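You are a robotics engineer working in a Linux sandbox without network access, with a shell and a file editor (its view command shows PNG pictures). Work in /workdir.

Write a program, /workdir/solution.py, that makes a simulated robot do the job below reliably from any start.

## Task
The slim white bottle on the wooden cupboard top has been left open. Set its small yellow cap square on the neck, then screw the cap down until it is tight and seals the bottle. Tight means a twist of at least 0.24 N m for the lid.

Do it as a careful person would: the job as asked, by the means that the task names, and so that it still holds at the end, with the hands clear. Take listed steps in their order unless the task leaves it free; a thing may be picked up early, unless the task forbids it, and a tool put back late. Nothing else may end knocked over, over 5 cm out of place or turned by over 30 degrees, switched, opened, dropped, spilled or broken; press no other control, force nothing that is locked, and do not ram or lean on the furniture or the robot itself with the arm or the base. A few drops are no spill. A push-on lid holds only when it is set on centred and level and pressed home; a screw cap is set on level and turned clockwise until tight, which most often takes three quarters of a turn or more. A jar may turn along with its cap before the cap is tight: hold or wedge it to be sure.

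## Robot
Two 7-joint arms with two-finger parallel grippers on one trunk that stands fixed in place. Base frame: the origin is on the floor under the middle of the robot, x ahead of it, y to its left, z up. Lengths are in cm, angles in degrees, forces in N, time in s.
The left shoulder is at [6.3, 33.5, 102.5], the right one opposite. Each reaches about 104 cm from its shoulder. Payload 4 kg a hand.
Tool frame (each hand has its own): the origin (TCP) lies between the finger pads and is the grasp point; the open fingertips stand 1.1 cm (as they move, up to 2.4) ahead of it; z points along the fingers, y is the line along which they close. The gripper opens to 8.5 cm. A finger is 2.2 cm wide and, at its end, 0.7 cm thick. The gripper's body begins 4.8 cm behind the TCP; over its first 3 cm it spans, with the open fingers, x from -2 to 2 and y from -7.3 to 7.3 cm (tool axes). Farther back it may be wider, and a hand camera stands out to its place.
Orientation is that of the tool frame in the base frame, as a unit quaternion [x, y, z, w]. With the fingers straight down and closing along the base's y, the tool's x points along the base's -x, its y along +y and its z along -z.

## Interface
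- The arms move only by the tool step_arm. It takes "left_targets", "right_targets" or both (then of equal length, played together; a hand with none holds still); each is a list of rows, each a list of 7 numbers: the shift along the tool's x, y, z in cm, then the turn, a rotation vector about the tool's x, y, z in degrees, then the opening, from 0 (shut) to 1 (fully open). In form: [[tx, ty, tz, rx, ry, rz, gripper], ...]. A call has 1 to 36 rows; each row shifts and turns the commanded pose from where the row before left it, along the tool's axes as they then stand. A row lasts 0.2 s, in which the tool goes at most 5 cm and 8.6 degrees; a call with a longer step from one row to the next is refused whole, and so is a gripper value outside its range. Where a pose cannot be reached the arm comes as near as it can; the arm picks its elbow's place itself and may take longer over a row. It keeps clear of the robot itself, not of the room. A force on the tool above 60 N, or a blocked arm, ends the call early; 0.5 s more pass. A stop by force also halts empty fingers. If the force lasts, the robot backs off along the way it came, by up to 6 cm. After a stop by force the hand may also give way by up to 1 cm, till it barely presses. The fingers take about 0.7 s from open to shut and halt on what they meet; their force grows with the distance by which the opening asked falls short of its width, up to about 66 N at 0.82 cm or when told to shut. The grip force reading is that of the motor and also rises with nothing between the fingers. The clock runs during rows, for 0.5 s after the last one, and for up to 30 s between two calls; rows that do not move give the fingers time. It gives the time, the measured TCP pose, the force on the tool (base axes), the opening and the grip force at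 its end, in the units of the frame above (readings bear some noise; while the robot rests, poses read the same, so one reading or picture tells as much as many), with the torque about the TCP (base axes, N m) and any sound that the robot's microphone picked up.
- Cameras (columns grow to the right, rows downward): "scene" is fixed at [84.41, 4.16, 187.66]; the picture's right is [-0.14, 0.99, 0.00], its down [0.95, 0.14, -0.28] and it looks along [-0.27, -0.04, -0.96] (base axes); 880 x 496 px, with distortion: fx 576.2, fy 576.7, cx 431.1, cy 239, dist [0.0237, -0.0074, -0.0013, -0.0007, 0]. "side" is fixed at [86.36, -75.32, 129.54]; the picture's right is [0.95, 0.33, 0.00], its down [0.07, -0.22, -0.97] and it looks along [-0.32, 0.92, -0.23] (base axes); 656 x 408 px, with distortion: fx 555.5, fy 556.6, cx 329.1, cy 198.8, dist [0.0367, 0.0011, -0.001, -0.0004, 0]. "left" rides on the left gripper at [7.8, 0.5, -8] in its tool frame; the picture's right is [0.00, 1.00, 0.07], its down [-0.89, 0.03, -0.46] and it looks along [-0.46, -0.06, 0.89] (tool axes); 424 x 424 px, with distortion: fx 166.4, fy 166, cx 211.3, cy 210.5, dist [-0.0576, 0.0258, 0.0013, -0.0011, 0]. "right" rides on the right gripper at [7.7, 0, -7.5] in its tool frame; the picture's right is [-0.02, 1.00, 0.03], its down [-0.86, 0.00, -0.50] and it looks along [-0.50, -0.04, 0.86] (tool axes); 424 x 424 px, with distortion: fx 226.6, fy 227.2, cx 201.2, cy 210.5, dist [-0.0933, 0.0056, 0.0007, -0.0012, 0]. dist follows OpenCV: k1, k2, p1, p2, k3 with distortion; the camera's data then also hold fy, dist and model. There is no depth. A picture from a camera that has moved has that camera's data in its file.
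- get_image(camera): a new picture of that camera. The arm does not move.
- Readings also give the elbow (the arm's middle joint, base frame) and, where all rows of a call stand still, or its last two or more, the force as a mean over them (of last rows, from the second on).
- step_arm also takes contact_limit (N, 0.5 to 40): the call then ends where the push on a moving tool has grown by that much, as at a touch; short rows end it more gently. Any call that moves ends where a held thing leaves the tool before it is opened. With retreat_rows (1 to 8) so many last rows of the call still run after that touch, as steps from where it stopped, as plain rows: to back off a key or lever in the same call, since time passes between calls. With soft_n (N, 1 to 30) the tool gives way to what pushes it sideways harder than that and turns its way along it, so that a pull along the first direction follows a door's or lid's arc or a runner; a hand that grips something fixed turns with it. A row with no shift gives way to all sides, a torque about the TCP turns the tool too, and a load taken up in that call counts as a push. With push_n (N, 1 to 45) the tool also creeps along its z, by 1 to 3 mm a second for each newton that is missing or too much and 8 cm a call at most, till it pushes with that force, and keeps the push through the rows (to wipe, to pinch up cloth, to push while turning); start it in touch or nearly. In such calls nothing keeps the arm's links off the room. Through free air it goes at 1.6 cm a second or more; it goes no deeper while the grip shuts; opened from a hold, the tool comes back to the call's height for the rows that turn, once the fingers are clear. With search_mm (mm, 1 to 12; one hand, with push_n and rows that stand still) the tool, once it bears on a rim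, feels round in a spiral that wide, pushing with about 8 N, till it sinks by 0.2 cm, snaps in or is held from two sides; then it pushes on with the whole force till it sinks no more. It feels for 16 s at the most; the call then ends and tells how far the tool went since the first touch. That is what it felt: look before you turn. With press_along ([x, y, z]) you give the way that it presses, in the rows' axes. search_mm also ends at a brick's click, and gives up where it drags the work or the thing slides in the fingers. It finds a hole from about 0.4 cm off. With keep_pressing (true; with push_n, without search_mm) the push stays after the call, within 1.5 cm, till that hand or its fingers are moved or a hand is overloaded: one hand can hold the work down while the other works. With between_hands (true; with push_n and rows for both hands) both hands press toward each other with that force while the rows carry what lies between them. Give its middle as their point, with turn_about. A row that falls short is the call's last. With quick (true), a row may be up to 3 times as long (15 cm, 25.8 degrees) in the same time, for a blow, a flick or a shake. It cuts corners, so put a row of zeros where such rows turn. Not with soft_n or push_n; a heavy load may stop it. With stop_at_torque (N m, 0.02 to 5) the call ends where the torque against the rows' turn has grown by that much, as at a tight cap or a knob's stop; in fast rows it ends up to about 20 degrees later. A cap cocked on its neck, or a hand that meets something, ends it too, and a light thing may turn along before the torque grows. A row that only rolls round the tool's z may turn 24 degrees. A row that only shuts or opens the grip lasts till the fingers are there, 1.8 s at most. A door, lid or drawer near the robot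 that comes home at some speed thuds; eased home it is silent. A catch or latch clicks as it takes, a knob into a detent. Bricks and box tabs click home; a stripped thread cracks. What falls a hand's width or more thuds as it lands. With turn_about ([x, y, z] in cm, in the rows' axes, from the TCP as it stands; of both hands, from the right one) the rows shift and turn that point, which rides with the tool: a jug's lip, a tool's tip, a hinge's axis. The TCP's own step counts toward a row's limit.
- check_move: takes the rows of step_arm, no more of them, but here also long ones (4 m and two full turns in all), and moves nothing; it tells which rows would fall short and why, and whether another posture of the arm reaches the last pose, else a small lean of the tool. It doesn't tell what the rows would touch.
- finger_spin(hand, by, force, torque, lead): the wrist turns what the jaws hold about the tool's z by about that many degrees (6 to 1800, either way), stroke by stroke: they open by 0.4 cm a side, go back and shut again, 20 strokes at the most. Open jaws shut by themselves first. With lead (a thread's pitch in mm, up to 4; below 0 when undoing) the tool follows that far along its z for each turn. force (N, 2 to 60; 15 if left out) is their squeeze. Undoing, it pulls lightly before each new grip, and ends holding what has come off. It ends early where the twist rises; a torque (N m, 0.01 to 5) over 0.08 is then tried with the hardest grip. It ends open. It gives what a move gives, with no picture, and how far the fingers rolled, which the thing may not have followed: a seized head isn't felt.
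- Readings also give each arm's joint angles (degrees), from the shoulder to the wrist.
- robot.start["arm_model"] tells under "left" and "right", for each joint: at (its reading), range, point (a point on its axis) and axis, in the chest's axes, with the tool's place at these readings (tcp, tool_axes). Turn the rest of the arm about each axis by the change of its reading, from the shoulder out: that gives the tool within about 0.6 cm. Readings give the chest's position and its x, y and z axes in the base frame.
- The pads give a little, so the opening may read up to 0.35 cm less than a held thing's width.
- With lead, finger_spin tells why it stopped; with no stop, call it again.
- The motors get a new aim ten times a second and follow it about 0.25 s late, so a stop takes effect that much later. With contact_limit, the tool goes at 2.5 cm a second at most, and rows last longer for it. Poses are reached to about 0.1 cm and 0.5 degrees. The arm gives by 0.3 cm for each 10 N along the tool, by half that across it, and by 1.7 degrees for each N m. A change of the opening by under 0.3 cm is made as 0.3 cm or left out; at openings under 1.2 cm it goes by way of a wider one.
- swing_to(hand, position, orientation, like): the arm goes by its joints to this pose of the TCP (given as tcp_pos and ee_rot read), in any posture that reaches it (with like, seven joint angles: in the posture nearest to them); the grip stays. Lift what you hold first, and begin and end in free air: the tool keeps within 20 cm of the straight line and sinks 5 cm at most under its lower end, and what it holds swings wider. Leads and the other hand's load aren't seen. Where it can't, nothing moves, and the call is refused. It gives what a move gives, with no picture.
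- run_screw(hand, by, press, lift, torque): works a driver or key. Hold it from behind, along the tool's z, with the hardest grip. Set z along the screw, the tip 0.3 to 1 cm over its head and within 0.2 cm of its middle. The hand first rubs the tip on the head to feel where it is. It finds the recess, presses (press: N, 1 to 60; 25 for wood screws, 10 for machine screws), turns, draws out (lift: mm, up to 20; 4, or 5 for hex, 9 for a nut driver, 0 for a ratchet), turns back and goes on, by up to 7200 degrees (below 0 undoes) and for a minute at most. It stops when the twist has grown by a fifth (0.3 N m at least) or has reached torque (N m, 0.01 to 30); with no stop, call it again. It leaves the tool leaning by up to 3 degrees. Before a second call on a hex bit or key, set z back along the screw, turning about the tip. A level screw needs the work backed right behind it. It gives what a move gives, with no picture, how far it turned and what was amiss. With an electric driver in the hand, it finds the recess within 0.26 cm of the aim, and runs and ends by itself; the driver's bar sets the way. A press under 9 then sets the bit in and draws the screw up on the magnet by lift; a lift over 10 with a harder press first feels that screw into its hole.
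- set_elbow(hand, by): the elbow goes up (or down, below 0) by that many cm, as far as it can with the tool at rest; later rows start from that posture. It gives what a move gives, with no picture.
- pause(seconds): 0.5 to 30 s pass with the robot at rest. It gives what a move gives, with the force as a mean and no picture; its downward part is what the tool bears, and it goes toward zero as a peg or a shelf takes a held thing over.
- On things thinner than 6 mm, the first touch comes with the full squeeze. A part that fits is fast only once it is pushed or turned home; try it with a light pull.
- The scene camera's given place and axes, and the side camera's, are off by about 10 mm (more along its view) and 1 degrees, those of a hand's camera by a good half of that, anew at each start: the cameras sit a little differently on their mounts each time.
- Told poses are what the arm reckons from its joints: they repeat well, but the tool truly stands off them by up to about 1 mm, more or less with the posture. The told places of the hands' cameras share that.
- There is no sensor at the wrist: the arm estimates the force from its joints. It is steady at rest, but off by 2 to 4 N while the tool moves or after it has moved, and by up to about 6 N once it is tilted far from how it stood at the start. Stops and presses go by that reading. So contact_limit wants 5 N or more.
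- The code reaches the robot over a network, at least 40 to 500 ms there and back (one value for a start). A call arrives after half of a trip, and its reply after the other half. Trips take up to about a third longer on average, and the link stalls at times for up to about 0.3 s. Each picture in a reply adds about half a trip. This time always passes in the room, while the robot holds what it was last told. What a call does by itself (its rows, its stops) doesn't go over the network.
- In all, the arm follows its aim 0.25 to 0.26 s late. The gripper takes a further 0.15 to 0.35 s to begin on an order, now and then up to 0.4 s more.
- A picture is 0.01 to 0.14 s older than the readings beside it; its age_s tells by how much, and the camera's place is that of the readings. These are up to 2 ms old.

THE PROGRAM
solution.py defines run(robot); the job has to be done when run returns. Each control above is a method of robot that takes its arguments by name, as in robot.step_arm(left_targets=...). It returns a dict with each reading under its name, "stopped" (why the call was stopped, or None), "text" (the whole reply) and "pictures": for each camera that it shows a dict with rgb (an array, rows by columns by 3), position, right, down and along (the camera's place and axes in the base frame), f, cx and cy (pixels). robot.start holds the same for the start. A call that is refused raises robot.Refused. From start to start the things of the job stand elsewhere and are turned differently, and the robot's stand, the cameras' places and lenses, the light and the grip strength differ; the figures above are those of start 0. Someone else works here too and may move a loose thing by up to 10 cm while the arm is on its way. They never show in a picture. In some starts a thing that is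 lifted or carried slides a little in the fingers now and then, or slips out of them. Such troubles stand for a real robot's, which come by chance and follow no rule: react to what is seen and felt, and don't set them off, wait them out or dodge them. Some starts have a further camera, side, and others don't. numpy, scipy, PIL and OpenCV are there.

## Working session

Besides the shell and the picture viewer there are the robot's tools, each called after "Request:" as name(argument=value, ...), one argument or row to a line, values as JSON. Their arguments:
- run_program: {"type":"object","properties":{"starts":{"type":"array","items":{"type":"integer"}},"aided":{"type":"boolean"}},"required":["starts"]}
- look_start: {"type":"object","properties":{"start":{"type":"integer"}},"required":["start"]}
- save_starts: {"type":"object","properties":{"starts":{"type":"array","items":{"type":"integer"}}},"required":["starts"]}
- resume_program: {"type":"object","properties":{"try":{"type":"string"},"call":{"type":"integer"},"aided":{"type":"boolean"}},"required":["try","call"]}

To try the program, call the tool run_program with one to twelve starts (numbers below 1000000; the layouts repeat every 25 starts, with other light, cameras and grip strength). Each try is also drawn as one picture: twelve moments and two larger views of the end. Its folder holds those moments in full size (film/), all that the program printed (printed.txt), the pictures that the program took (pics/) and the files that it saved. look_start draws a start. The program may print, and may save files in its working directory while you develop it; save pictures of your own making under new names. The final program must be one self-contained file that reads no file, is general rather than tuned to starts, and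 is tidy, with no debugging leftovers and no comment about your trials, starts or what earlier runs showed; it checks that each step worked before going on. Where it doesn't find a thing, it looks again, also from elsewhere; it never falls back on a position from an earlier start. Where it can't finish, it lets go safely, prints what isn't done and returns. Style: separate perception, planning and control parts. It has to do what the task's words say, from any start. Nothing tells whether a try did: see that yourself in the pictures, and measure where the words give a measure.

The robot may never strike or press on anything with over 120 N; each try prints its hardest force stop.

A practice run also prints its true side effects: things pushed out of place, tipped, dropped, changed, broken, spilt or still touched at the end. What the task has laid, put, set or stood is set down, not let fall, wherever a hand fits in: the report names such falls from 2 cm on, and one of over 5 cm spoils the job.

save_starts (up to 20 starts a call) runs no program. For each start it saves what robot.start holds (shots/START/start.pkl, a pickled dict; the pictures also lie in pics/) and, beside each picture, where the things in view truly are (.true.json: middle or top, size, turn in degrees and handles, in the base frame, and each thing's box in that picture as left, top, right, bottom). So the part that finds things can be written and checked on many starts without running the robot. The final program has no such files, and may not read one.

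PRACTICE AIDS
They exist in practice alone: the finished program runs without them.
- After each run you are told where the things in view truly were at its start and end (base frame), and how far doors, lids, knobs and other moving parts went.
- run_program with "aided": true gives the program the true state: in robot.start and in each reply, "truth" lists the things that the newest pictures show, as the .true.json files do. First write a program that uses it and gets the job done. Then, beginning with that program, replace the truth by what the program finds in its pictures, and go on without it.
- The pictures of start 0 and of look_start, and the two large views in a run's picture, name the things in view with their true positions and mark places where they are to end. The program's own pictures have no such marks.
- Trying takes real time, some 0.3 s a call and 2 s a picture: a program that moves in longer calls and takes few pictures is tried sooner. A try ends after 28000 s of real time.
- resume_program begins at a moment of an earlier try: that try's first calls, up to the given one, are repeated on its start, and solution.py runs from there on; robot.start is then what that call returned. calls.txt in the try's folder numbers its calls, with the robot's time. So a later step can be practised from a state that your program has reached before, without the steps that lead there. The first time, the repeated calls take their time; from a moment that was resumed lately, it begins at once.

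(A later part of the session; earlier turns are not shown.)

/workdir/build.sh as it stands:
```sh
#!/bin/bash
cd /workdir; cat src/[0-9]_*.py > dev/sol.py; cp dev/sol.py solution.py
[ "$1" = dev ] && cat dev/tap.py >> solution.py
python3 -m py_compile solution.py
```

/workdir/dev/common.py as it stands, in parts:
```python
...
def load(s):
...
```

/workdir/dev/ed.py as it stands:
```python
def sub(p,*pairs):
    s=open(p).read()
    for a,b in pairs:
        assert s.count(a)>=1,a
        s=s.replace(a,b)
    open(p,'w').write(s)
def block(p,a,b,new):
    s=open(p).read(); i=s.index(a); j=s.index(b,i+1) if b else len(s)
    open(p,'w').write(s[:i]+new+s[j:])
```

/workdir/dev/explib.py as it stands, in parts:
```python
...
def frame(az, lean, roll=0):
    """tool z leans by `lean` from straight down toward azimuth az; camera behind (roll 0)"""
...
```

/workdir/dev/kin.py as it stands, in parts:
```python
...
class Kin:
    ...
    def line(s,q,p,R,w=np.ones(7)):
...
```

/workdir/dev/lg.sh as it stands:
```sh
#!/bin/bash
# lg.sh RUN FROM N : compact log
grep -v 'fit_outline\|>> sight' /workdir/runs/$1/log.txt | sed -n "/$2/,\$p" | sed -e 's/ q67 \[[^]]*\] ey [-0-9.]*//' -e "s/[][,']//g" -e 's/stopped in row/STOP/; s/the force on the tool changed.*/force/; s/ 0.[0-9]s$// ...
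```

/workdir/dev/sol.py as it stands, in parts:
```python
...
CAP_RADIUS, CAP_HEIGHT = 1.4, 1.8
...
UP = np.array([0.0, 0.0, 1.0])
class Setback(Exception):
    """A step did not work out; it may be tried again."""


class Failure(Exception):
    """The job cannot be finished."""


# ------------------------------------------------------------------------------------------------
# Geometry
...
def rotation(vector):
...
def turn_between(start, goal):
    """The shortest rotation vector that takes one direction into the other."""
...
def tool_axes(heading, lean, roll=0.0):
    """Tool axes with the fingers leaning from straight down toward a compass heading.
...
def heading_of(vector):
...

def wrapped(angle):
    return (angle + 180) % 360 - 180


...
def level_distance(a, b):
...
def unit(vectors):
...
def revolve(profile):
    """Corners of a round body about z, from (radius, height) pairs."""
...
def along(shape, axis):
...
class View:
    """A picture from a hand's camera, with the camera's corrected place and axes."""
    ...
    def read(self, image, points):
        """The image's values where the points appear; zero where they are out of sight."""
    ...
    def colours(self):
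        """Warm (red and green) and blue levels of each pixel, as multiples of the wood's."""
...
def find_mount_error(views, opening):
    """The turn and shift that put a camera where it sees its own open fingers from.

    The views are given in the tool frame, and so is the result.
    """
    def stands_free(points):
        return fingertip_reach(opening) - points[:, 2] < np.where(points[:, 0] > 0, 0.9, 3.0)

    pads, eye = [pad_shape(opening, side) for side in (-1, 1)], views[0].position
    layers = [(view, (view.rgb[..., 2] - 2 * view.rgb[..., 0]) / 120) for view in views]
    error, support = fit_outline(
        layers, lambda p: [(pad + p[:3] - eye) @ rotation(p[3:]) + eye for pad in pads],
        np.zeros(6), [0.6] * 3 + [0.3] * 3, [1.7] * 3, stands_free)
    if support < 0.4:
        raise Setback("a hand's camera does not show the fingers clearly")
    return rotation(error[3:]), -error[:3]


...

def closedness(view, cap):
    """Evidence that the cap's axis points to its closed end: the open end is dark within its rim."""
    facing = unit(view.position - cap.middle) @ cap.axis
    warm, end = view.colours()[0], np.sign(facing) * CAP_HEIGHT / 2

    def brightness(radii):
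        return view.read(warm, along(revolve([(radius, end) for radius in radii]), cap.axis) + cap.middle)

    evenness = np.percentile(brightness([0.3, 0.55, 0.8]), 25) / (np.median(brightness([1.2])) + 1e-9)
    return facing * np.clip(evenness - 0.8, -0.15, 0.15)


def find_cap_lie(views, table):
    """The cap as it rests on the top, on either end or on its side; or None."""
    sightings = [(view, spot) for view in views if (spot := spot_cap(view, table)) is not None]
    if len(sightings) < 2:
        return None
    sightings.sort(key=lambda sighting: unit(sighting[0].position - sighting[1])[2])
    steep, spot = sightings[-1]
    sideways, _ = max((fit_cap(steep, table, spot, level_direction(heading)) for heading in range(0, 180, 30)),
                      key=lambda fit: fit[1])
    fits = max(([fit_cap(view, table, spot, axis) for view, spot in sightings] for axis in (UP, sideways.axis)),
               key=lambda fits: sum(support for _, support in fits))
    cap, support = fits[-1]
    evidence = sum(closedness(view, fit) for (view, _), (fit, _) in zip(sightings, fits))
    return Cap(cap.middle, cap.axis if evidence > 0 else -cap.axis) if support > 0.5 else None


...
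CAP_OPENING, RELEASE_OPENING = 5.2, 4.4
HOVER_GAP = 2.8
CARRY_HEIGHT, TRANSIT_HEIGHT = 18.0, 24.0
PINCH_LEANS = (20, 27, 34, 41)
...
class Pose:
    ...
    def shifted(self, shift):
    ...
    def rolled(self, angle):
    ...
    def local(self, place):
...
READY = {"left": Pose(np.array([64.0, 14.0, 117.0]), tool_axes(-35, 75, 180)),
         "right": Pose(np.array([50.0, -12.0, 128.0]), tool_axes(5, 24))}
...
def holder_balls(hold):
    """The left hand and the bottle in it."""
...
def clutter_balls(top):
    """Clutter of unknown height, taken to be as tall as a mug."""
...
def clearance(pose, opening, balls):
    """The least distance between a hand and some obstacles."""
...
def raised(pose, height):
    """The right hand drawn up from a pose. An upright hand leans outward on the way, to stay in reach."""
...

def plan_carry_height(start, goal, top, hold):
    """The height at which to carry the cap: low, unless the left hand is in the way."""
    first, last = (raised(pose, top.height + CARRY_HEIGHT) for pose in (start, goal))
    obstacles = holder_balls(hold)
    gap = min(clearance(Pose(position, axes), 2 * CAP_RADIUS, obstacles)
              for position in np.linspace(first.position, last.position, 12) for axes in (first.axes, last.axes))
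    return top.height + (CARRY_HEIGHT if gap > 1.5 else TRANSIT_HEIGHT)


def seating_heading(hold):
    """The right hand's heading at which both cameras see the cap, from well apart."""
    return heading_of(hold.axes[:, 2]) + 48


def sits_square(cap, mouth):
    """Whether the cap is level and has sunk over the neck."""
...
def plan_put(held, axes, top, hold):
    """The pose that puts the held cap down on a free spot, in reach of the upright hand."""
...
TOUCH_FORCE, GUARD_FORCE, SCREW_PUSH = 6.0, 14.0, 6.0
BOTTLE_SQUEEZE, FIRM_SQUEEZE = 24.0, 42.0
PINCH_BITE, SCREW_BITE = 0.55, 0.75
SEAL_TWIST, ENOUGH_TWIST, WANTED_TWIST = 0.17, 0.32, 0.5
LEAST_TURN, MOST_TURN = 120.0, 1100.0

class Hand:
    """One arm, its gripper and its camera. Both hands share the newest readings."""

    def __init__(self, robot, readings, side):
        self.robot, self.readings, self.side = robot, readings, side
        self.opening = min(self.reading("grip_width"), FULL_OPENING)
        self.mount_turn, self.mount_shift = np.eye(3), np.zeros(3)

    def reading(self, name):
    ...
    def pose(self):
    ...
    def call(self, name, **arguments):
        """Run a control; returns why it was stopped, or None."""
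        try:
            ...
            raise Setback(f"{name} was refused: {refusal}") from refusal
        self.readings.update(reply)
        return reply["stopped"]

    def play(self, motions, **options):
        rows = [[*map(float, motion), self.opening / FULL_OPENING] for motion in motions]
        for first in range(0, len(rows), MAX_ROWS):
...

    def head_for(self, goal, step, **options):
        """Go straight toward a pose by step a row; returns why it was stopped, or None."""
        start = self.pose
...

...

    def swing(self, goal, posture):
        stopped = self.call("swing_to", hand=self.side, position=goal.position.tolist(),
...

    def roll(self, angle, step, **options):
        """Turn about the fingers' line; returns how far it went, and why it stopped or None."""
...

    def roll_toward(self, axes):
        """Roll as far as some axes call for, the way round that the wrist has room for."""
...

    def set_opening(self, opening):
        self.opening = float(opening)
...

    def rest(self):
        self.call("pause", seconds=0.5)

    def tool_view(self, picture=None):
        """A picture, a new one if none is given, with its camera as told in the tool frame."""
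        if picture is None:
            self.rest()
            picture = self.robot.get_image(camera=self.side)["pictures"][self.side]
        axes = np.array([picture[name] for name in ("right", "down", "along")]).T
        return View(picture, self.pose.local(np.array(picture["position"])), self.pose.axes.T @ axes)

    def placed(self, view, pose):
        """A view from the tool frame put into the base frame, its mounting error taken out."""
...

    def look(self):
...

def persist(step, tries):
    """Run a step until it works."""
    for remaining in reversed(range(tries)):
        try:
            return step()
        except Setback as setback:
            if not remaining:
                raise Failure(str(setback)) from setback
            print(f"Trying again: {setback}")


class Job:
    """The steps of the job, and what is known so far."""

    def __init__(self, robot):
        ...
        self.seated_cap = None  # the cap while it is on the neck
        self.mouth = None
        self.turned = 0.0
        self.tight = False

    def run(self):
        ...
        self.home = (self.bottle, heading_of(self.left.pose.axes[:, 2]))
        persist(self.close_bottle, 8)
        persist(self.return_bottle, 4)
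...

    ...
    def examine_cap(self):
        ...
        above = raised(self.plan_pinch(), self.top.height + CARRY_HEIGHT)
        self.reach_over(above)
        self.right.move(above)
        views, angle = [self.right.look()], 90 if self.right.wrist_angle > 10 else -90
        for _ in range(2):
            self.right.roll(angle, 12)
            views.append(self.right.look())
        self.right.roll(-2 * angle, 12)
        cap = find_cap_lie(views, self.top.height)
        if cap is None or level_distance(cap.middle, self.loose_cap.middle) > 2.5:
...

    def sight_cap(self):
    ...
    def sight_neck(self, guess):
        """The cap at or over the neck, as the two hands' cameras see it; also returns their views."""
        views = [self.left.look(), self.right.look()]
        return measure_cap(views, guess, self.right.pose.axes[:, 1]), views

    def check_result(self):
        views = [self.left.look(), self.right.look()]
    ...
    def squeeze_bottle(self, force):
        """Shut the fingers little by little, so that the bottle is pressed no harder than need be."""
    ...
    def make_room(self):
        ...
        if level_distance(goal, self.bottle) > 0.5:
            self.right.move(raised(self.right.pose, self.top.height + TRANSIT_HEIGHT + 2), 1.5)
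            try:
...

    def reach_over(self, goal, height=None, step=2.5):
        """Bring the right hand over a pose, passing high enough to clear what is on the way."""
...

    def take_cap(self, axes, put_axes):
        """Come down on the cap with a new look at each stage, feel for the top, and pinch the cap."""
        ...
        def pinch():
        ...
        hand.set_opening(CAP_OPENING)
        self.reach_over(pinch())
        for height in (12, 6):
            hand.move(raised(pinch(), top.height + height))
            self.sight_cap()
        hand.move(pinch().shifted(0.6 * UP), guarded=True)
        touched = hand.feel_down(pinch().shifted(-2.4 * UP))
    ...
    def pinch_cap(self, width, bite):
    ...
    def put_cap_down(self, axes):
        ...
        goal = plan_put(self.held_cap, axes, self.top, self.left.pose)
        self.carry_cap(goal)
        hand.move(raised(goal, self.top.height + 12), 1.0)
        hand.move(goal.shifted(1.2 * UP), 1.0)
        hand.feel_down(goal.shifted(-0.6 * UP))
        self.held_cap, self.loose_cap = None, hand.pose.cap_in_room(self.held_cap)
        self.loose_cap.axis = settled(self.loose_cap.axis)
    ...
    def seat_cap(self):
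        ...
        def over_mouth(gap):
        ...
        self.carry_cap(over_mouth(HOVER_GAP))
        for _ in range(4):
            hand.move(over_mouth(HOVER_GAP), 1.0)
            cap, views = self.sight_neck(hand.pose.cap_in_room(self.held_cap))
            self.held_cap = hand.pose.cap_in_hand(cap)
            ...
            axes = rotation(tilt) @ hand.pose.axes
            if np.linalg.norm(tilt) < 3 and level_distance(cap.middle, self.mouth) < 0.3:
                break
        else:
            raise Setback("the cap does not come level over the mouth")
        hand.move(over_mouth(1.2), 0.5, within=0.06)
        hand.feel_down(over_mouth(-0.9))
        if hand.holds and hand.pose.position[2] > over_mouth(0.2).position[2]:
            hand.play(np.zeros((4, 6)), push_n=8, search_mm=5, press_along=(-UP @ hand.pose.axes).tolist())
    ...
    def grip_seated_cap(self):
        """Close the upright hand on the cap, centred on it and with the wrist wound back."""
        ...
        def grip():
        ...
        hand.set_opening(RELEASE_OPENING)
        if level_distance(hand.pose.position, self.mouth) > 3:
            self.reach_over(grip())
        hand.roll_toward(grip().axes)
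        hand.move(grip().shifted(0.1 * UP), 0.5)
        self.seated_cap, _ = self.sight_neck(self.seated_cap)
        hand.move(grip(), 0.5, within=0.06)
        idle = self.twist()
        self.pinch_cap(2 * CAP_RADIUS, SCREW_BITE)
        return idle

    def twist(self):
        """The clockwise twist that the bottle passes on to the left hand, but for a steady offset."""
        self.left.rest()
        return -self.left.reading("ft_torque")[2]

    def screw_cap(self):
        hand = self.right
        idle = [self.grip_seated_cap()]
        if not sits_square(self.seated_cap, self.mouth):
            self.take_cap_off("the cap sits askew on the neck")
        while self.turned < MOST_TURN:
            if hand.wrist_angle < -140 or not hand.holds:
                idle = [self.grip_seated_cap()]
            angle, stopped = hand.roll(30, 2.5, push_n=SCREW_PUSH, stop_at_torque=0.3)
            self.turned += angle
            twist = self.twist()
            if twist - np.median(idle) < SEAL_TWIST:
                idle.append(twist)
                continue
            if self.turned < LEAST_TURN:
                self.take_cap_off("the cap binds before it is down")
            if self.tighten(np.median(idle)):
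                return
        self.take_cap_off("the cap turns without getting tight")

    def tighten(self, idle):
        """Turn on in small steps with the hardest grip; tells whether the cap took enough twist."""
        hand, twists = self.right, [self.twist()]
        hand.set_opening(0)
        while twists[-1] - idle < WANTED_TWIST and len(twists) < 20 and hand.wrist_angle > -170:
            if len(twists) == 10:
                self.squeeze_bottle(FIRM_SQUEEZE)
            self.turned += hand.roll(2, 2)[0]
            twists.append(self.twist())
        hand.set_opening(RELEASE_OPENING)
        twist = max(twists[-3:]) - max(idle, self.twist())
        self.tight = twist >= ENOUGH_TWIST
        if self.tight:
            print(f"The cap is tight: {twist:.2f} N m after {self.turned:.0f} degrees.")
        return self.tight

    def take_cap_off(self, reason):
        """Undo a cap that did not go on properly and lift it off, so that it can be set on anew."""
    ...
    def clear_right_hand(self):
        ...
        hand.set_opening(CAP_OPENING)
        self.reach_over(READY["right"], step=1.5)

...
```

```bash
cd /workdir; cat dev/t7.py; dev/lg.sh 018_start11 'pinch_cap' 60
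```

```text
from off import *
import time
T=pickle.load(open('tops.pk','rb'))
def hl(p): return '%d/%d'%(heading_of(p.axes[:,2]),round(np.degrees(np.arccos(-.99999*p.axes[2,2]))))
for k,(top,foot,c) in T.items():
    t=time.time(); cap=Cap(c,UP); s=plan_stand(foot,top,cap); h=hold_pose(s); p=best_pinch(cap_pinches(cap,top),h)[1]
    s2=s if suits_screwing(s) else plan_stand(s,top)
    goal=Pose(s2+18.2*UP,tool_axes(seating_heading(hold_pose(s2)),20))
    line=f'{k} b{foot[:2].round()} c{c[:2].round()} s{s[:2].round(1)} r{len(plan_route(foot,s,top,cap))} {hl(p)} gap {clearance(p,5.2,holder_balls(h)):.1f} {"" if s2 is s else s2[:2]} d/i {top.depth_of(s2):.0f} {top.inset_of(s2):.0f} H{plan_carry_height(p,goal,top,hold_pose(s2))-top.height:.0f}'
    cap=Cap(c,-UP); line+=' || '
    for i in range(5):
        if cap.upright: break
        s=plan_stand(s,top,cap); h=hold_pose(s); p=best_pinch(cap_pinches(cap,top),h)[1]; A=plan_put_axes(cap,p.axes)[1]
        p=turning_pinch(cap,top.height,p.axes,A); held=p.cap_in_hand(cap); q=plan_put(held,A,top,h); cap=q.cap_in_room(held)
        if lies_on_side(cap.axis): cap.axis=unit(cap.axis*[1,1,0])
        line+=f'({s[0]:.0f},{s[1]:.0f}) {hl(p)}>({cap.middle[0]:.0f},{cap.middle[1]:.0f}) '
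    print(line,'%.1fs'%(time.time()-t))

>> pinch_cap
 #74 R 132.6 69.87 -20.77 93.86 F -0.5 -0.9 0.9 w 2.73 40.4
>> make_room
  = plan_stand 63.09 -9.02 90.82
>> seat_cap
>> carry_cap
  = plan_carry_height 109.07
>> reach_over
 #75 R 136.8 64.27 -20.23 109.02 F 1.0 -0.8 0.6 w 2.73 40.8
 #76 R 140.0 62.54 -9.03 109.04 F -0.8 -1.2 0.9 w 2.73 40.5
 #77 R 141.0 62.41 -9.06 108.95 F -1.7 -1.2 0.7 w 2.73 40.9
 #79 shot 19 left (mic 63.1 -9.0 97.5 9.0 0) (lid 63.2 -9.2 106.8 73.0 0)
 #81 shot 20 right (mic 63.1 -9.0 97.5 9.0 0) (lid 63.2 -9.2 106.8 73.0 0)
  = measure_cap Cap( 63.18  -9.16 106.93 -0.01 -0.    1.  )
  = sight_neck (Cap( 63.18  -9.16 106.93 -0.01 -0.    1.  ) (<<run_path>.View object at 0x7f669242e570> <<run_path>.View object at 0x7f669242e690>))
  = measure_mouth  63.09  -8.96 103.4 
 #82 R 146.4 62.37 -8.91 107.51 F 0.5 -0.9 1.2 w 2.73 40.5
 #83 R 147.4 62.36 -8.9 107.51 F 0.6 -1.0 1.2 w 2.73 40.6
 #84 R 152.7 62.23 -8.83 106.03 F 0.3 -0.7 1.8 w 2.73 40.4 STOP 21  force
 #85 R 154.3 62.23 -8.83 106.03 F 0.1 -0.5 1.4 w 4.39 0.1
>> screw_cap
>> grip_seated_cap
 #86 R 155.5 62.23 -8.83 106.03 F 0.2 -0.5 1.5 w 4.39 0.0
 #87 R 157.1 62.96 -8.9 105.98 F -0.6 -0.3 1.0 w 4.39 0.1
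 #89 shot 21 left (mic 63.1 -8.9 97.5 9.0 0) (lid 63.1 -8.9 103.9 73.0 0)
 #91 shot 22 right (mic 63.1 -8.9 97.5 9.0 0) (lid 63.1 -8.9 103.9 73.0 0)
  = measure_cap Cap( 63.05  -8.9  103.99 -0.  0.  1.)
  = sight_neck (Cap( 63.05  -8.9  103.99 -0.  0.  1.) (<<run_path>.View object at 0x7f669242e9f0> <<run_path>.View object at 0x7f669242eb10>))
 #92 R 161.8 63.06 -8.92 105.84 F 0.6 0.3 -0.1 w 4.39 0.0 tw 0.30
>> pinch_cap
 #94 R 165.7 63.07 -8.91 105.89 F 0.9 0.3 0.1 w 2.73 67.8
  = grip_seated_cap 0.30
 #95 R 168.9 63.09 -8.91 105.85 F 0.2 0.0 5.8 w 2.73 68.3 tw 0.11
 #97 R 173.8 63.1 -8.91 105.82 F 0.6 -0.1 6.6 w 2.73 68.0 tw 0.11
 #99 R 178.3 63.13 -8.89 105.79 F -0.8 -0.4 6.2 w 2.73 67.9 tw 0.16
 #101 R 182.8 63.13 -8.9 105.76 F -1.6 0.1 6.1 w 2.73 68.0 tw 0.21
 #103 R 187.4 63.13 -8.92 105.72 F -0.8 0.1 4.7 w 2.73 68.0 tw 0.18
 #105 R 191.9 63.12 -8.93 105.69 F -0.4 0.2 6.7 w 2.73 68.0 tw 0.17
 #107 R 198.4 63.13 -8.93 105.68 F -0.1 -0.7 7.0 w 2.73 67.7 tw 0.15
 #109 R 202.9 63.13 -8.93 105.65 F -0.4 -0.5 4.9 w 2.73 67.6 tw 0.11
 #111 R 208.3 63.08 -8.97 105.63 F -0.1 0.5 0.9 w 2.73 67.2 STOP 11  the torque grew by the amount asked; the commanded pose is now the measured one t
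 #113 R 210.9 63.04 -8.97 105.62 F 0.5 0.5 0.3 w 2.73 67.7 STOP 3  the torque grew by the amount asked; the commanded pose is now the measured one tw 
 #115 R 213.8 63.01 -8.98 105.62 F 1.0 0.5 0.8 w 2.73 67.6 STOP 3  the torque grew by the amount asked; the commanded pose is now the measured one tw 
 #117 R 216.3 63.0 -8.99 105.62 F 0.1 0.6 0.5 w 2.73 67.5 STOP 2  the torque grew by the amount asked; the commanded pose is now the measured one tw -
 #119 R 218.8 62.96 -9.01 105.62 F 0.3 0.1 0.2 w 2.73 67.8 STOP 3  the torque grew by the amount asked; the commanded pose is now the measured one tw 
 #121 R 221.4 62.93 -9.03 105.62 F -1.0 0.2 0.1 w 2.73 68.1 STOP 3  the torque grew by the amount asked; the commanded pose is now the measured one tw
 #123 R 223.9 62.9 -9.04 105.64 F 0.5 0.1 -0.2 w 2.73 67.7 STOP 3  the torque grew by the amount asked; the commanded pose is now the measured one tw 
 #125 R 226.5 62.86 -9.06 105.64 F 1.2 0.4 0.0 w 2.73 67.4 STOP 3  the torque grew by the amount asked; the commanded pose is now the measured one tw 
 #127 R 229.1 62.86 -9.07 105.63 F 0.2 0.6 -1.1 w 2.73 68.0 STOP 3  the torque grew by the amount asked; the commanded pose is now the measured one tw
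 #129 R 231.7 62.83 -9.1 105.63 F 0.5 1.0 0.4 w 2.73 68.0 STOP 3  the torque grew by the amount asked; the commanded pose is now the measured one tw 0
 #131 R 234.3 62.77 -9.12 105.61 F 0.0 0.4 0.3 w 2.73 67.8 STOP 3  the torque grew by the amount asked; the commanded pose is now the measured one tw 
 #133 R 236.9 62.73 -9.12 105.62 F -0.3 0.5 1.0 w 2.73 67.9 STOP 3  the torque grew by the amount asked; the commanded pose is now the measured one tw
 #135 R 239.6 62.7 -9.15 105.63 F 0.1 0.6 1.1 w 2.73 67.8 STOP 3  the torque grew by the amount asked; the commanded pose is now the measured one tw 0
 #137 R 243.1 62.69 -9.2 105.63 F 0.4 0.8 -0.8 w 2.73 68.3 STOP 5  the torque grew by the amount asked; the commanded pose is now the measured one tw 
>> tighten tw 0.29
 #140 R 246.9 62.69 -9.2 105.63 F 0.0 0.8 -0.8 w 2.73 68.4
 #141 R 248.0 62.69 -9.2 105.63 F -2.1 -0.6 0.7 w 2.73 67.9 tw 0.67
 #143 R 250.9 62.68 -9.21 105.64 F -0.5 0.2 0.2 w 4.39 0.0 tw 0.18
  = tighten True
```

```bash
cd /workdir/dev; python3 t7.py; nproc; free -g
```

```text
0 b[87. -4.] c[ 76. -13.] s[61. -4.] r1 1/20 gap 3.3  d/i 9 25 H18 || (63,13) 1/34>(64,-6) (63,13) 5/0>(64,-6) (63,13) 5/34>(64,-6)  0.2s
1 b[59.  3.] c[72. -2.] s[63.  9.] r1 10/20 gap 3.4 [63. -8.] d/i 10 14 H18 || (64,13) 10/34>(65,-8) (64,13) 5/0>(65,-8) (64,13) 5/34>(65,-8)  0.4s
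21 b[73.  7.] c[82.  5.] s[70. 15.] r1 12/34 gap 3.3 [62. -5.] d/i 5 2 H24 || (70,15) 12/34>(63,-1) (70,15) 5/0>(63,0) (70,15) 4/34>(63,-1)  0.3s
2 b[67.  5.] c[74. -7.] s[58.  2.] r1 5/20 gap 4.6  d/i 10 23 H18 || (59,13) 5/34>(63,-11) (59,13) 5/0>(63,-11) (59,13) 5/34>(63,-11)  0.2s
4 b[71. -2.] c[70. -9.] s[59. -1.] r1 5/20 gap 3.3  d/i 6 26 H18 || (64,13) 5/34>(69,-17) (64,13) 5/0>(69,-17) (64,13) 4/34>(69,-17)  0.2s
5 b[ 84. -19.] c[ 77. -18.] s[63. -7.] r2 -2/20 gap 3.8  d/i 9 25 H18 || (66,13) -2/34>(69,-25) (66,13) 5/0>(69,-25) (66,13) 4/34>(69,-25)  0.2s
6 b[ 90. -16.] c[ 74. -14.] s[62. -5.] r2 0/20 gap 3.0  d/i 10 23 H18 || (65,13) 0/34>(65,-10) (65,13) 5/0>(65,-10) (65,13) 4/34>(65,-10)  0.2s
7 b[ 86. -21.] c[ 73. -23.] s[ 65. -12.] r1 -6/20 gap 3.3  d/i 13 26 H18 || (67,13) -6/34>(64,-17) (67,13) 5/0>(64,-17) (67,13) 4/34>(64,-17)  0.3s
8 b[ 76. -18.] c[ 66. -19.] s[61. -6.] r1 -1/20 gap 3.6  d/i 13 25 H18 || (62,13) -1/34>(64,-21) (62,13) 5/0>(64,-21) (62,13) 5/34>(64,-21)  0.5s
10 b[78. 10.] c[71. -2.] s[76. 11.] r1 11/20 gap 3.7 [62. -5.] d/i 11 18 H18 || (76,13) 11/34>(69,-16) (76,13) 5/0>(69,-16) (76,13) 4/34>(69,-16)  0.3s
11 b[ 88. -19.] c[ 71. -21.] s[63. -9.] r1 -3/20 gap 3.4  d/i 8 26 H18 || (68,13) -3/34>(67,-24) (68,13) 5/0>(67,-25) (68,13) 4/34>(67,-24)  0.3s
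12 b[73. -4.] c[ 75. -19.] s[64. -9.] r1 -3/20 gap 3.2  d/i 10 25 H18 || (67,13) -3/34>(69,-18) (67,13) 5/0>(69,-18) (67,13) 5/34>(69,-18)  0.2s
13 b[93.  4.] c[68. -0.] s[55.  6.] r2 12/20 gap 3.2  d/i 7 29 H18 || (60,13) 12/34>(60,-3) (60,13) 5/0>(60,-3) (60,13) 5/34>(60,-3)  0.3s
14 b[68. -1.] c[70. -8.] s[58.  0.] r1 6/20 gap 3.7  d/i 8 31 H18 || (63,13) 6/34>(65,-11) (63,13) 5/0>(67,-24) (63,13) 5/34>(65,-11)  0.3s
15 b[85.  4.] c[75.  5.] s[54.  6.] r2 13/27 gap 3.0  d/i 6 23 H18 || (58,13) 13/34>(66,-9) (58,13) 5/0>(66,-9) (58,13) 5/34>(66,-9)  0.1s
16 b[78. 10.] c[76.  2.] s[55.  6.] r1 12/27 gap 3.4  d/i 5 27 H18 || (61,13) 12/34>(65,-5) (61,13) 5/0>(65,-5) (61,13) 4/34>(65,-5)  0.2s
17 b[81.  9.] c[64. -5.] s[55.  5.] r1 11/20 gap 3.0  d/i 8 28 H18 || (58,13) 11/34>(63,-2) (58,13) 5/0>(65,-17) (58,13) 5/0>(63,-1) (58,13) 4/34>(63,-2)  0.4s
18 b[54.  6.] c[ 78. -11.] s[61. -3.] r1 2/20 gap 3.2  d/i 11 25 H18 || (62,13) 2/34>(67,-15) (62,13) 5/0>(67,-16) (62,13) 5/34>(67,-15)  0.2s
20 b[60.  5.] c[69.  5.] s[59. 14.] r1 15/20 gap 3.4 [58.  1.] d/i 10 20 H18 || (59,15) 15/34>(63,-9) (59,15) 5/0>(63,-9) (59,15) 4/34>(63,-9)  0.5s
22 b[68.  3.] c[67. -7.] s[57.  3.] r1 8/20 gap 3.6  d/i 9 31 H18 || (61,13) 8/34>(65,-20) (61,13) 5/0>(65,-23) (61,13) 4/34>(65,-21)  0.3s
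9 b[ 84. -12.] c[ 72. -15.] s[62. -6.] r1 0/20 gap 3.4  d/i 13 24 H18 || (63,13) 0/34>(64,-14) (63,13) 5/0>(64,-14) (63,13) 4/34>(64,-14)  0.3s
3 b[ 57. -16.] c[ 75. -10.] s[60. -2.] r1 3/20 gap 3.1  d/i 10 28 H18 || (64,13) 3/34>(66,-23) (64,13) 5/0>(66,-23) (64,13) 4/34>(66,-23)  0.3s
19 b[63.  9.] c[74.  7.] s[62. 15.] r1 15/27 gap 3.5 [ 64. -11.] d/i 10 6 H24 || (62,15) 15/34>(66,-8) (62,15) 5/0>(66,-8) (62,15) 5/34>(66,-8)  0.3s
2
               total        used        free      shared  buff/cache   available
Mem:               3           0           3           0           0           3
Swap:              0           0           0
```

```bash
cd /workdir/dev; cp -r ../src /tmp/src_v2; cat > /tmp/e.py <<'E'
from ed import *
H,P,L,C=[f'/workdir/src/{n}.py' for n in ('0_head','1_perception','2_planning','3_control')]
sub(H,('''    """A step did not work out; it may be tried again."""
''','''    """A step did not work out; it may be tried again."""
    weight = 1.0


class Slip(Setback):
    """A held thing left the fingers. That is no reason to doubt the step, so it counts for little."""
    weight = 0.2
'''))

# planning
block(L,'def plan_carry_height','def seating_heading','''def plan_carry_height(start, goal, top, hold):
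    """The least height at which the cap can be carried, however the hand rolls on the way."""
    obstacles = np.vstack([holder_balls(hold), clutter_balls(top)])
    for height in top.height + np.array([LOW_HEIGHT, CARRY_HEIGHT]):
        first, last = raised(start, height), raised(goal, height)
        rolls = range(0, 360, 30) if abs(roll_between(start.axes, goal.axes)) > FREE_ROLL else ()
        poses = [Pose(position, axes) for position in np.linspace(first.position, last.position, 12)
                 for axes in (first.axes, last.axes)] + [first.rolled(angle) for angle in rolls]
        if height > goal.position[2] - 1 and all(clearance(pose, 2 * CAP_RADIUS, obstacles) > 2 for pose in poses):
            return height
    return top.height + TRANSIT_HEIGHT


''')
sub(L,('CARRY_HEIGHT, TRANSIT_HEIGHT = 18.0, 24.0','LOW_HEIGHT, CARRY_HEIGHT, TRANSIT_HEIGHT = 5.5, 18.0, 24.0\nFREE_ROLL = 60.0'))
sub(H,('''def wrapped(angle):''','''def roll_between(start, goal):
    """The part of the turn from some tool axes to others that is about the fingers' line."""
    return heading_of(rotation(turn_between(goal[:, 2], start[:, 2])) @ goal[:, 0] @ start)


def wrapped(angle):'''))

# control
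sub(C,('SEAL_TWIST, ENOUGH_TWIST, WANTED_TWIST = 0.17, 0.32, 0.5','SEAL_TWIST, ENOUGH_TWIST, WANTED_TWIST = 0.15, 0.3, 0.45\nGIVE_PER_TWIST = 1.7'))
sub(C,('''class Hand:
''','''def motions_between(start, goal, step):
    """The rows that lead straight from one pose to another, by about step cm each."""
    shift = goal.position - start.position
    turn = Rotation.from_matrix(start.axes.T @ goal.axes).as_rotvec(degrees=True).round(4)
    only_rolls = not np.any(shift) and not np.any(turn[:2])
    count = int(max(np.linalg.norm(shift) / step, np.linalg.norm(turn) / (20 if only_rolls else 7))) + 1
    return [[*(shift / count) @ start.axes @ rotation(turn * row / count), *(turn / count)] for row in range(count)]


class Hand:
'''),
('''        self.readings.update(reply)
        return reply["stopped"]
''','''        self.readings.update(reply)
        if "left the tool" in (reply["stopped"] or ""):
            raise Slip("a held thing left the fingers")
        return reply["stopped"]
'''))
block(C,'    def head_for','    def swing','''    def follow(self, poses, step, **options):
        """Go through some poses in one call; returns why it was stopped, or None."""
        return self.play([motion for start, goal in zip([self.pose, *poses], poses)
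                          for motion in motions_between(start, goal, step)], **options)

    def move(self, goal, step=3.0, guarded=False, within=0.4, via=()):
        """Go to a pose and make sure of getting there. A guarded move is slow and ends at a touch."""
        options = {"contact_limit": GUARD_FORCE} if guarded else {}
        for poses in ([*via, goal], [goal], [goal]):
            stopped = self.follow(poses, step, **options)
            if stopped:
                raise (Setback if guarded else Failure)(stopped)
            miss = np.linalg.norm(self.pose.position - goal.position)
            if miss < within:
                break
        if miss > 0.6 or Rotation.from_matrix(self.pose.axes.T @ goal.axes).magnitude() > np.radians(3):
            raise Setback(f"the {self.side} hand fell short of its goal")

    def feel_down(self, goal, step=0.1):
        """Creep toward a pose; tells whether something was touched on the way."""
        return self.follow([goal], step, contact_limit=TOUCH_FORCE) is not None

''')
block(C,'    def roll_toward','    def set_opening','''    def way_over(self, goal, height):
        """Poses that lead up to a height, round the way that the wrist has room for, and over a goal."""
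        first, last = raised(self.pose, height), raised(goal, height)
        angle = self.wrist_angle - (wrapped(self.wrist_angle - roll_between(first.axes, last.axes) - 15) + 15)
        return [first, first.rolled(angle / 2), first.rolled(angle), last] if abs(angle) > FREE_ROLL else [first, last]

''')
block(C,'    def rest(self)','    def placed','''    def rest(self):
        self.call("pause", seconds=0.5)

    def tool_view(self):
        """A new picture, with its camera as told in the tool frame."""
        picture = self.robot.get_image(camera=self.side)["pictures"][self.side]
        axes = np.array([picture[name] for name in ("right", "down", "along")]).T
        return View(picture, self.pose.local(np.array(picture["position"])), self.pose.axes.T @ axes)

''')
E
cd /workdir; python3 - <<'E'
import pickle
S=pickle.load(open('runs/018_start11/shots.pkl','rb'))
print(S[5][2].keys()); print({k:v for k,v in S[5][2]['pictures']['right'].items() if k!='rgb'})
E
ls runs/018_start11/pics | head -50; grep -c get_image runs/018_start11/calls.txt
```

```text
dict_keys(['stopped', 'time', 'left_tcp_pos', 'left_ee_rot', 'left_contact_force', 'left_ft_torque', 'left_grip_width', 'left_gripper_force', 'left_joint angles', 'left_elbow', 'right_tcp_pos', 'right_ee_rot', 'right_contact_force', 'right_ft_torque', 'right_grip_width', 'right_gripper_force', 'right_joint angles', 'right_elbow', 'chest position', 'chest axes', 'truth', 'pictures', 'left_mean force', 'right_mean force', 'taken', "right joints allow a turn about the tool's z of"])
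{'position': array([ 39.67, -13.25, 131.65]), 'right': array([-0.0507,  0.9938,  0.0986]), 'down': array([ 0.6286, -0.0449,  0.7764]), 'along': array([ 0.7761,  0.1013, -0.6224]), 'f': 160.0, 'cx': 216.1, 'cy': 213.1, 'fy': 160.0, 'dist': array([-0.114 ,  0.0328,  0.001 ,  0.0004,  0.    ]), 'model': 'radial', 'age_s': 0.112}
000_left.json
000_left.png
000_right.json
000_right.png
000_scene.json
000_scene.png
000_side.json
000_side.png
002_right.json
002_right.png
006_right.json
006_right.png
008_left.json
008_left.png
012_left.json
012_left.png
014_left.json
014_left.png
018_right.json
018_right.png
021_right.json
021_right.png
027_left.json
027_left.png
031_left.json
031_left.png
034_left.json
034_left.png
038_left.json
038_left.png
045_right.json
045_right.png
055_left.json
055_left.png
062_right.json
062_right.png
066_right.json
066_right.png
070_right.json
070_right.png
079_right.json
079_right.png
082_right.json
082_right.png
088_right.json
088_right.png
099_left.json
099_left.png
101_right.json
101_right.png
25
```

```bash
cd /workdir; grep -l 'left the tool' runs/*/log.txt; python3 - <<'E'
import pickle,re,numpy as np
for r in ('018_start11','018_start18'):
    S=pickle.load(open(f'runs/{r}/shots.pkl','rb'))
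    L={int(m[1]):(m[2],eval(m[3])) for m in re.finditer(r' #(\d+) ([LR]) [\d.]+ (\[[^]]*\])',open(f'runs/{r}/log.txt').read())}
    for t,c,d in S:
        if int(t)-2 in L:
            h,p=L[int(t)-2]; h={'L':'left','R':'right'}[h]
            print(t,h[0],np.round(np.linalg.norm(np.array(d[h+'_tcp_pos'])-p),2),end=' | ')
    print()
E
```

```text
runs/015_start10/log.txt
runs/018_start10/log.txt
5 r 0.03 | 10 l 0.04 | 15 r 0.0 | 18 r 0.04 | 22 l 0.05 | 25 l 0.06 | 28 l 0.01 | 31 l 0.1 | 36 r 0.13 | 43 l 0.01 | 49 r 0.03 | 52 r 0.04 | 55 r 0.02 | 62 r 0.07 | 65 r 0.05 | 70 r 0.03 | 79 r 0.01 | 89 r 0.04 | 158 l 0.01 | 
5 r 0.06 | 10 l 0.01 | 15 r 0.06 | 18 r 0.03 | 22 l 0.04 | 25 l 0.05 | 28 l 0.01 | 31 l 0.01 | 38 r 0.06 | 45 l 0.01 | 53 r 0.01 | 56 r 0.04 | 59 r 0.03 | 66 r 0.06 | 69 r 0.06 | 74 r 0.01 | 81 r 0.04 | 90 r 0.01 | 113 r 0.01 | 117 r 0.05 | 120 r 0.02 | 123 r 0.05 | 130 r 0.07 | 133 r 0.01 | 138 r 0.02 | 145 r 0.03 | 156 r 0.1 | 192 r 0.0 | 272 l 0.06 | 
```

```bash
cd /workdir/dev; cat >> /tmp/e.py <<'E'
sub(C,('''        return self.play([motion for start, goal in zip([self.pose, *poses], poses)
                          for motion in motions_between(start, goal, step)], **options)
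''','''        legs = [motions_between(start, goal, step) for start, goal in zip([self.pose, *poses], poses)]
        return self.play(np.vstack([*legs, np.zeros(6)]), **options)
'''),
('''    def rest(self):
        self.call("pause", seconds=0.5)

''',''))
block(C,'def persist','class Job','''def persist(step, tries):
    """Run a step until it works."""
    while True:
        try:
            return step()
        except Setback as setback:
            tries -= setback.weight
            if tries <= 0:
                raise Failure(str(setback)) from setback
            print(f"Trying again: {setback}")


''')
sub(C,('''        self.mouth = None
''','''        self.mouth = None
        self.slack_axes = None  # the left hand's axes while nothing twists the bottle
'''),
('persist(self.close_bottle, 8)','persist(self.close_bottle, 12)'),
('''        self.reach_over(above)
        self.right.move(above)
''','''        self.reach(above)
'''),
('''            self.right.roll(angle, 12)
            views.append(self.right.look())
        self.right.roll(-2 * angle, 12)
''','''            self.right.roll(angle, 18)
            views.append(self.right.look())
        self.right.roll(-2 * angle, 18)
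'''),
('self.top.height + TRANSIT_HEIGHT + 2), 1.5)','self.top.height + TRANSIT_HEIGHT + 2))'))
block(C,'    def reach_over','    def take_cap(','''    def reach(self, goal, height=None):
        """Bring the right hand to a pose, passing high enough to clear what is on the way."""
        self.right.move(goal, via=self.right.way_over(goal, height or self.top.height + TRANSIT_HEIGHT))

    def carry_cap(self, goal):
        if not self.right.holds:
            raise Slip("the cap is no longer in the fingers")
        self.reach(goal, plan_carry_height(self.right.pose, goal, self.top, self.left.pose))

''')
sub(C,('''        self.reach_over(pinch())
        for height in (12, 6):
            hand.move(raised(pinch(), top.height + height))
            self.sight_cap()
''','''        self.reach(raised(pinch(), top.height + 12))
        self.sight_cap()
        hand.move(raised(pinch(), top.height + 6))
        self.sight_cap()
'''),
('''        self.carry_cap(goal)
        hand.move(raised(goal, self.top.height + 12), 1.0)
        hand.move(goal.shifted(1.2 * UP), 1.0)
        hand.feel_down(goal.shifted(-0.6 * UP))
''','''        self.carry_cap(goal.shifted(1.4 * UP))
        hand.feel_down(goal.shifted(-0.6 * UP), 0.2)
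'''),
('''        for _ in range(4):
            hand.move(over_mouth(HOVER_GAP), 1.0)
            cap, views''','''        for _ in range(4):
            cap, views'''),
('''            if np.linalg.norm(tilt) < 3 and level_distance(cap.middle, self.mouth) < 0.3:
                break
''','''            if np.linalg.norm(tilt) < 5 and level_distance(cap.middle, self.mouth) < 0.5:
                break
            hand.move(over_mouth(HOVER_GAP), 1.0)
'''),
('''        hand.move(over_mouth(1.2), 0.5, within=0.06)
        hand.feel_down(over_mouth(-0.9))
''','''        hand.move(over_mouth(1.0), 1.0, within=0.08)
        hand.feel_down(over_mouth(-0.9), 0.16)
'''),
('''        if level_distance(hand.pose.position, self.mouth) > 3:
            self.reach_over(grip())
        hand.roll_toward(grip().axes)
        hand.move(grip().shifted(0.1 * UP), 0.5)
''','''        if level_distance(hand.pose.position, self.mouth) > 3:
            self.reach(grip().shifted(2.5 * UP))
        hand.move(grip().shifted(0.1 * UP), 0.5, via=hand.way_over(grip(), 0)[:-1])
'''),
('''        idle = self.twist()
        self.pinch_cap(2 * CAP_RADIUS, SCREW_BITE)
        return idle
''','''        self.slack_axes = self.left.pose.axes
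        self.pinch_cap(2 * CAP_RADIUS, SCREW_BITE)
'''),
('self.reach_over(READY["right"], step=1.5)','self.reach(READY["right"])'),
('''        views = [self.left.look(), self.right.look()]
        return measure_cap''','''        views = [self.left.look(), self.right.look()]
        if self.held_cap is not None and not self.right.holds:
            raise Slip("the cap is no longer in the fingers")
        return measure_cap'''))
block(C,'    def twist','    def take_cap_off','''    def twist(self):
        """The clockwise twist that the bottle passes on to the left hand, by how far that arm gives."""
        give = Rotation.from_matrix(self.left.pose.axes @ self.slack_axes.T).as_rotvec(degrees=True)
        return -give[2] / GIVE_PER_TWIST

    def screw_cap(self):
        hand = self.right
        self.grip_seated_cap()
        if not sits_square(self.seated_cap, self.mouth):
            self.take_cap_off("the cap sits askew on the neck")
        while self.turned < MOST_TURN:
            if hand.wrist_angle < -135 or not hand.holds:
                self.grip_seated_cap()
            angle, stopped = hand.roll(30, 2.5, push_n=SCREW_PUSH, stop_at_torque=0.5)
            self.turned += angle
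            if not stopped and self.twist() < SEAL_TWIST:
                continue
            if self.turned < LEAST_TURN and self.twist() > ENOUGH_TWIST:
                self.take_cap_off("the cap binds before it is down")
            if self.turned >= LEAST_TURN and self.tighten():
                return
        self.take_cap_off("the cap turns without getting tight")

    def tighten(self):
        """Turn on in small steps with the hardest grip; tells whether the cap took enough twist."""
        hand, twists = self.right, [self.twist()]
        hand.set_opening(0)
        while max(twists) < WANTED_TWIST and len(twists) <= 16 and hand.wrist_angle > -168:
            if len(twists) == 8:
                self.squeeze_bottle(FIRM_SQUEEZE)
            self.turned += hand.roll(2.5, 2.5)[0]
            twists.append(self.twist())
        hand.set_opening(RELEASE_OPENING)
        twist = max(twists) - max(self.twist(), 0)
        self.tight = twist >= ENOUGH_TWIST
        if self.tight:
            print(f"The cap is tight: {twist:.2f} N m after {self.turned:.0f} degrees.")
        return self.tight

''')

# perception
sub(P,('''    if support < 0.4:
        raise Setback("a hand's camera does not show the fingers clearly")
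    return rotation(error[3:]), -error[:3]
''','''    return (rotation(error[3:]), -error[:3]) if support > 0.4 else (np.eye(3), np.zeros(3))
'''),('''    The views are given in the tool frame, and so is the result.
''','''    The views are given in the tool frame, and so is the result. Unclear views correct nothing.
'''))
E
python3 /tmp/e.py 2>&1 || PYTHONPATH=. python3 /tmp/e.py; cd ..; ./build.sh dev
```

```text
Traceback (most recent call last):
  File "/tmp/e.py", line 1, in <module>
    from ed import *
ModuleNotFoundError: No module named 'ed'
```

```bash
cd /workdir/dev; cat > /tmp/e.py <<'E'
from ed import *
H,P,L,C=[f'/workdir/src/{n}.py' for n in ('0_head','1_perception','2_planning','3_control')]
block(P,'def closedness','def find_cap_lie','''def closedness(view, cap):
    """Evidence that the cap's axis points to its closed end: the open end is dull within its rim."""
    sight = unit(view.position - cap.middle)
    facing, yellow = sight @ cap.axis, np.subtract(*view.colours())
    end = cap.middle + np.sign(facing) * CAP_HEIGHT / 2 * cap.axis
    spokes = along(revolve([(1, 0)]), cap.axis)
    inside = view.read(yellow, end + np.multiply.outer([0.3, 0.55, 0.8], spokes))
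    far_rim = view.read(yellow, end + np.multiply.outer(np.linspace(1, 1.5, 6), spokes[spokes @ sight <= 0]))
    evenness = np.percentile(inside, 25) / max(np.percentile(far_rim.max(axis=0), 75), 1e-3)
    return facing * np.clip(evenness - 0.75, -0.25, 0.25)


''')
E
PYTHONPATH=. python3 /tmp/e.py; cat > drop.py <<'E'

_seat = Job.seat_cap
def _drop(self):
    if getattr(self, 'ndrop', 0) >= 1: return _seat(self)
    self.ndrop = getattr(self, 'ndrop', 0) + 1
    rng = np.random.default_rng(int(self.home[0].sum() * 1000))
    hand = self.right
    axes = tool_axes(rng.uniform(-10, 40), rng.uniform(55, 70), 180 + rng.uniform(-40, 40))
    goal = plan_put(self.held_cap, axes, self.top, self.left.pose).shifted(rng.uniform(4, 9) * UP)
    self.reach(goal)
    hand.set_opening(CAP_OPENING)
    raise Slip("test drop")
Job.seat_cap = _drop
E
cd ..; ./build.sh dev; cd dev; python3 t8.py 018_start10; cd ..; ./build.sh dev
```

```text
Traceback (most recent call last):
  File "/workdir/dev/t8.py", line 4, in <module>
    V=[v for v in tagged(r) if v.step in('examine_cap','reach_over','seek_cap','scan_for_cap') ]
                  ~~~~~~^^^
  File "/workdir/dev/cache.py", line 5, in tagged
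    V=rd(run); step=None; k=0
  File "/workdir/dev/off.py", line 8, in rd
    vs=[Hand(None,d,h).tool_view(d['pictures'][h]) for _,c,d in S[:4] if c==h]
        ~~~~~~~~~~~~~~~~~~~~~~~~^^^^^^^^^^^^^^^^^^
TypeError: Hand.tool_view() takes 1 positional argument but 2 were given
```

Request:
run_program(
  starts=[23,24,3,19],
)

```text
start 23: the program ran to its end; ended at 273 s after 160 calls; force stops 0; side effects: none; picture: runs/023_start23/film.png
truly, at the start (base frame, cm): micellar water bottle middle [88.6, 8.2, 97.6], turned -89.0 degrees; teaspoon middle [58.6, -25.2, 91.6], turned 150.0 degrees; mug middle [55.4, -36.5, 95.7], turned -120.0 degrees
truly, at the end (base frame, cm): micellar water bottle middle [88.1, 8.5, 97.6], turned -101.0 degrees; lid middle [88.1, 8.5, 103.7], turned -159.0 degrees; scent diffuser mist key middle [83.9, 34.4, 94.6], slid to -0.0 (shut 0.0, open 0.2); scent diffuser lid middle [92.2, 36.9, 103.7], turned to -0.0 degrees (shut 0.0, open 80.0); teaspoon middle [58.6, -25.2, 91.6], turned 150.0 degrees; mug middle [55.4, -36.5, 95.7], turned -120.0 degrees; scent diffuser middle [90.5, 37.0, 96.1], turned -93.0 degrees
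truly, parts that move: scent diffuser mist key slides from 0 (shut) to 2 (open) mm: -0 at the start, -0 to -0 on the way, -0 at the end; scent diffuser lid turns from 0 (shut) to 80 (open) degrees: -0 at the start, -0 to -0 on the way, -0 at the end
The cap is tight: 0.38 N m after 303 degrees.
Done: the bottle stands closed in its place.

start 24: the program ran to its end; ended at 480 s after 307 calls; force stops 0; side effects: none; picture: runs/023_start24/film.png
truly, at the start (base frame, cm): micellar water bottle middle [63.4, 2.3, 97.9], turned 6.0 degrees; teaspoon middle [60.5, -22.7, 91.9], turned 153.0 degrees; lid middle [75.8, 21.2, 98.7], turned -93.0 degrees; mug middle [61.4, -33.4, 96.0], turned -81.0 degrees; lid middle [75.7, 27.2, 98.7], turned -78.0 degrees; oil dropper bottle middle [75.8, 21.2, 95.2], turned -93.0 degrees; oil dropper bottle middle [75.7, 27.2, 95.2], turned -78.0 degrees
truly, at the end (base frame, cm): micellar water bottle middle [63.3, 2.5, 97.9], turned -9.0 degrees; lid middle [63.3, 2.5, 104.0], turned 144.0 degrees; lid middle [75.8, 21.2, 98.7], turned -93.0 degrees; lid middle [75.7, 27.2, 98.7], turned -78.0 degrees; oil dropper bottle middle [75.8, 21.2, 95.2], turned -93.0 degrees; oil dropper bottle middle [75.7, 27.2, 95.2], turned -78.0 degrees; scent diffuser mist key middle [77.4, 40.0, 94.9], slid to -0.0 (shut 0.0, open 0.2); teaspoon middle [60.5, -22.7, 91.9], turned 153.0 degrees; scent diffuser lid middle [85.3, 43.9, 104.0], turned to -0.0 degrees (shut 0.0, open 80.0); mug middle [61.4, -33.4, 96.0], turned -81.0 degrees; scent diffuser middle [83.5, 43.7, 96.4], turned -84.0 degrees; mint tea box middle [99.5, 15.1, 143.5], turned -89.0 degrees
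truly, parts that move: scent diffuser mist key slides from 0 (shut) to 2 (open) mm: -0 at the start, -0 to -0 on the way, -0 at the end; scent diffuser lid turns from 0 (shut) to 80 (open) degrees: -0 at the start, -0 to -0 on the way, -0 at the end
The cap is tight: 0.64 N m after 319 degrees.
Done: the bottle stands closed in its place.

start 3: the program ran to its end; ended at 212 s after 133 calls; force stops 0; side effects: none; picture: runs/023_start3/film.png
truly, at the start (base frame, cm): micellar water bottle middle [56.9, -15.5, 97.7], turned -128.0 degrees; teaspoon middle [56.1, -35.9, 91.7], turned -180.0 degrees; mug middle [54.4, -45.6, 95.8], turned -80.0 degrees; lid middle [81.0, 6.0, 98.5], turned -82.0 degrees; lid middle [75.2, -10.4, 91.9], turned 65.0 degrees; lid middle [82.9, 10.8, 98.5], turned -151.0 degrees; oil dropper bottle middle [81.0, 6.0, 95.0], turned -82.0 degrees; oil dropper bottle middle [82.9, 10.8, 95.0], turned -151.0 degrees
truly, at the end (base frame, cm): micellar water bottle middle [56.8, -15.6, 97.7], turned -130.0 degrees; lid middle [56.8, -15.6, 103.8], turned 138.0 degrees; lid middle [81.0, 6.0, 98.5], turned -82.0 degrees; lid middle [82.9, 10.8, 98.5], turned -151.0 degrees; oil dropper bottle middle [81.0, 6.0, 95.0], turned -82.0 degrees; oil dropper bottle middle [82.9, 10.8, 95.0], turned -151.0 degrees; scent diffuser mist key middle [84.3, 24.7, 94.7], slid to -0.0 (shut 0.0, open 0.2); scent diffuser lid middle [92.8, 26.7, 103.8], turned to -0.0 degrees (shut 0.0, open 80.0); scent diffuser middle [91.1, 26.9, 96.2], turned -96.0 degrees; teaspoon middle [56.1, -35.9, 91.7], turned -180.0 degrees
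truly, parts that move: scent diffuser mist key slides from 0 (shut) to 2 (open) mm: -0 at the start, -0 to -0 on the way, -0 at the end; scent diffuser lid turns from 0 (shut) to 80 (open) degrees: -0 at the start, -0 to -0 on the way, -0 at the end
The cap is tight: 0.77 N m after 279 degrees.
Done: the bottle stands closed in its place.

start 19: the program ran to its end; ended at 310 s after 218 calls; force stops 0; side effects: none; picture: runs/023_start19/film.png
truly, at the start (base frame, cm): micellar water bottle middle [63.5, 8.9, 98.5], turned -19.0 degrees; air conditioner control warmer key middle [9.0, 56.0, 128.8], slid to -0.0 (shut 0.0, open 0.2); teaspoon middle [73.1, -20.4, 92.5], turned -157.0 degrees
truly, at the end (base frame, cm): micellar water bottle middle [63.6, 8.9, 98.5], turned -24.0 degrees; lid middle [63.6, 8.9, 104.6], turned -163.0 degrees; lid middle [87.5, 24.0, 99.3], turned -42.0 degrees; lid middle [86.0, 29.3, 99.3], turned -45.0 degrees; oil dropper bottle middle [87.5, 24.0, 95.8], turned -42.0 degrees; oil dropper bottle middle [86.0, 29.3, 95.8], turned -45.0 degrees; scent diffuser mist key middle [79.4, 42.2, 95.5], slid to -0.0 (shut 0.0, open 0.2); scent diffuser lid middle [87.1, 46.2, 104.6], turned to -0.0 degrees (shut 0.0, open 80.0); teaspoon middle [73.1, -20.4, 92.5], turned -157.0 degrees; scent diffuser middle [85.4, 46.0, 97.0], turned -83.0 degrees; mug middle [76.3, -29.1, 96.6], turned -129.0 degrees
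truly, parts that move: air conditioner control warmer key slides from 0 (shut) to 2 (open) mm: -0 at the start, -0 to -0 on the way, -0 at the end; scent diffuser mist key slides from 0 (shut) to 2 (open) mm: -0 at the start, -0 to -0 on the way, -0 at the end; scent diffuser lid turns from 0 (shut) to 80 (open) degrees: -0 at the start, -0 to -0 on the way, -0 at the end
The cap is tight: 0.32 N m after 290 degrees.
Done: the bottle stands closed in its place.
```

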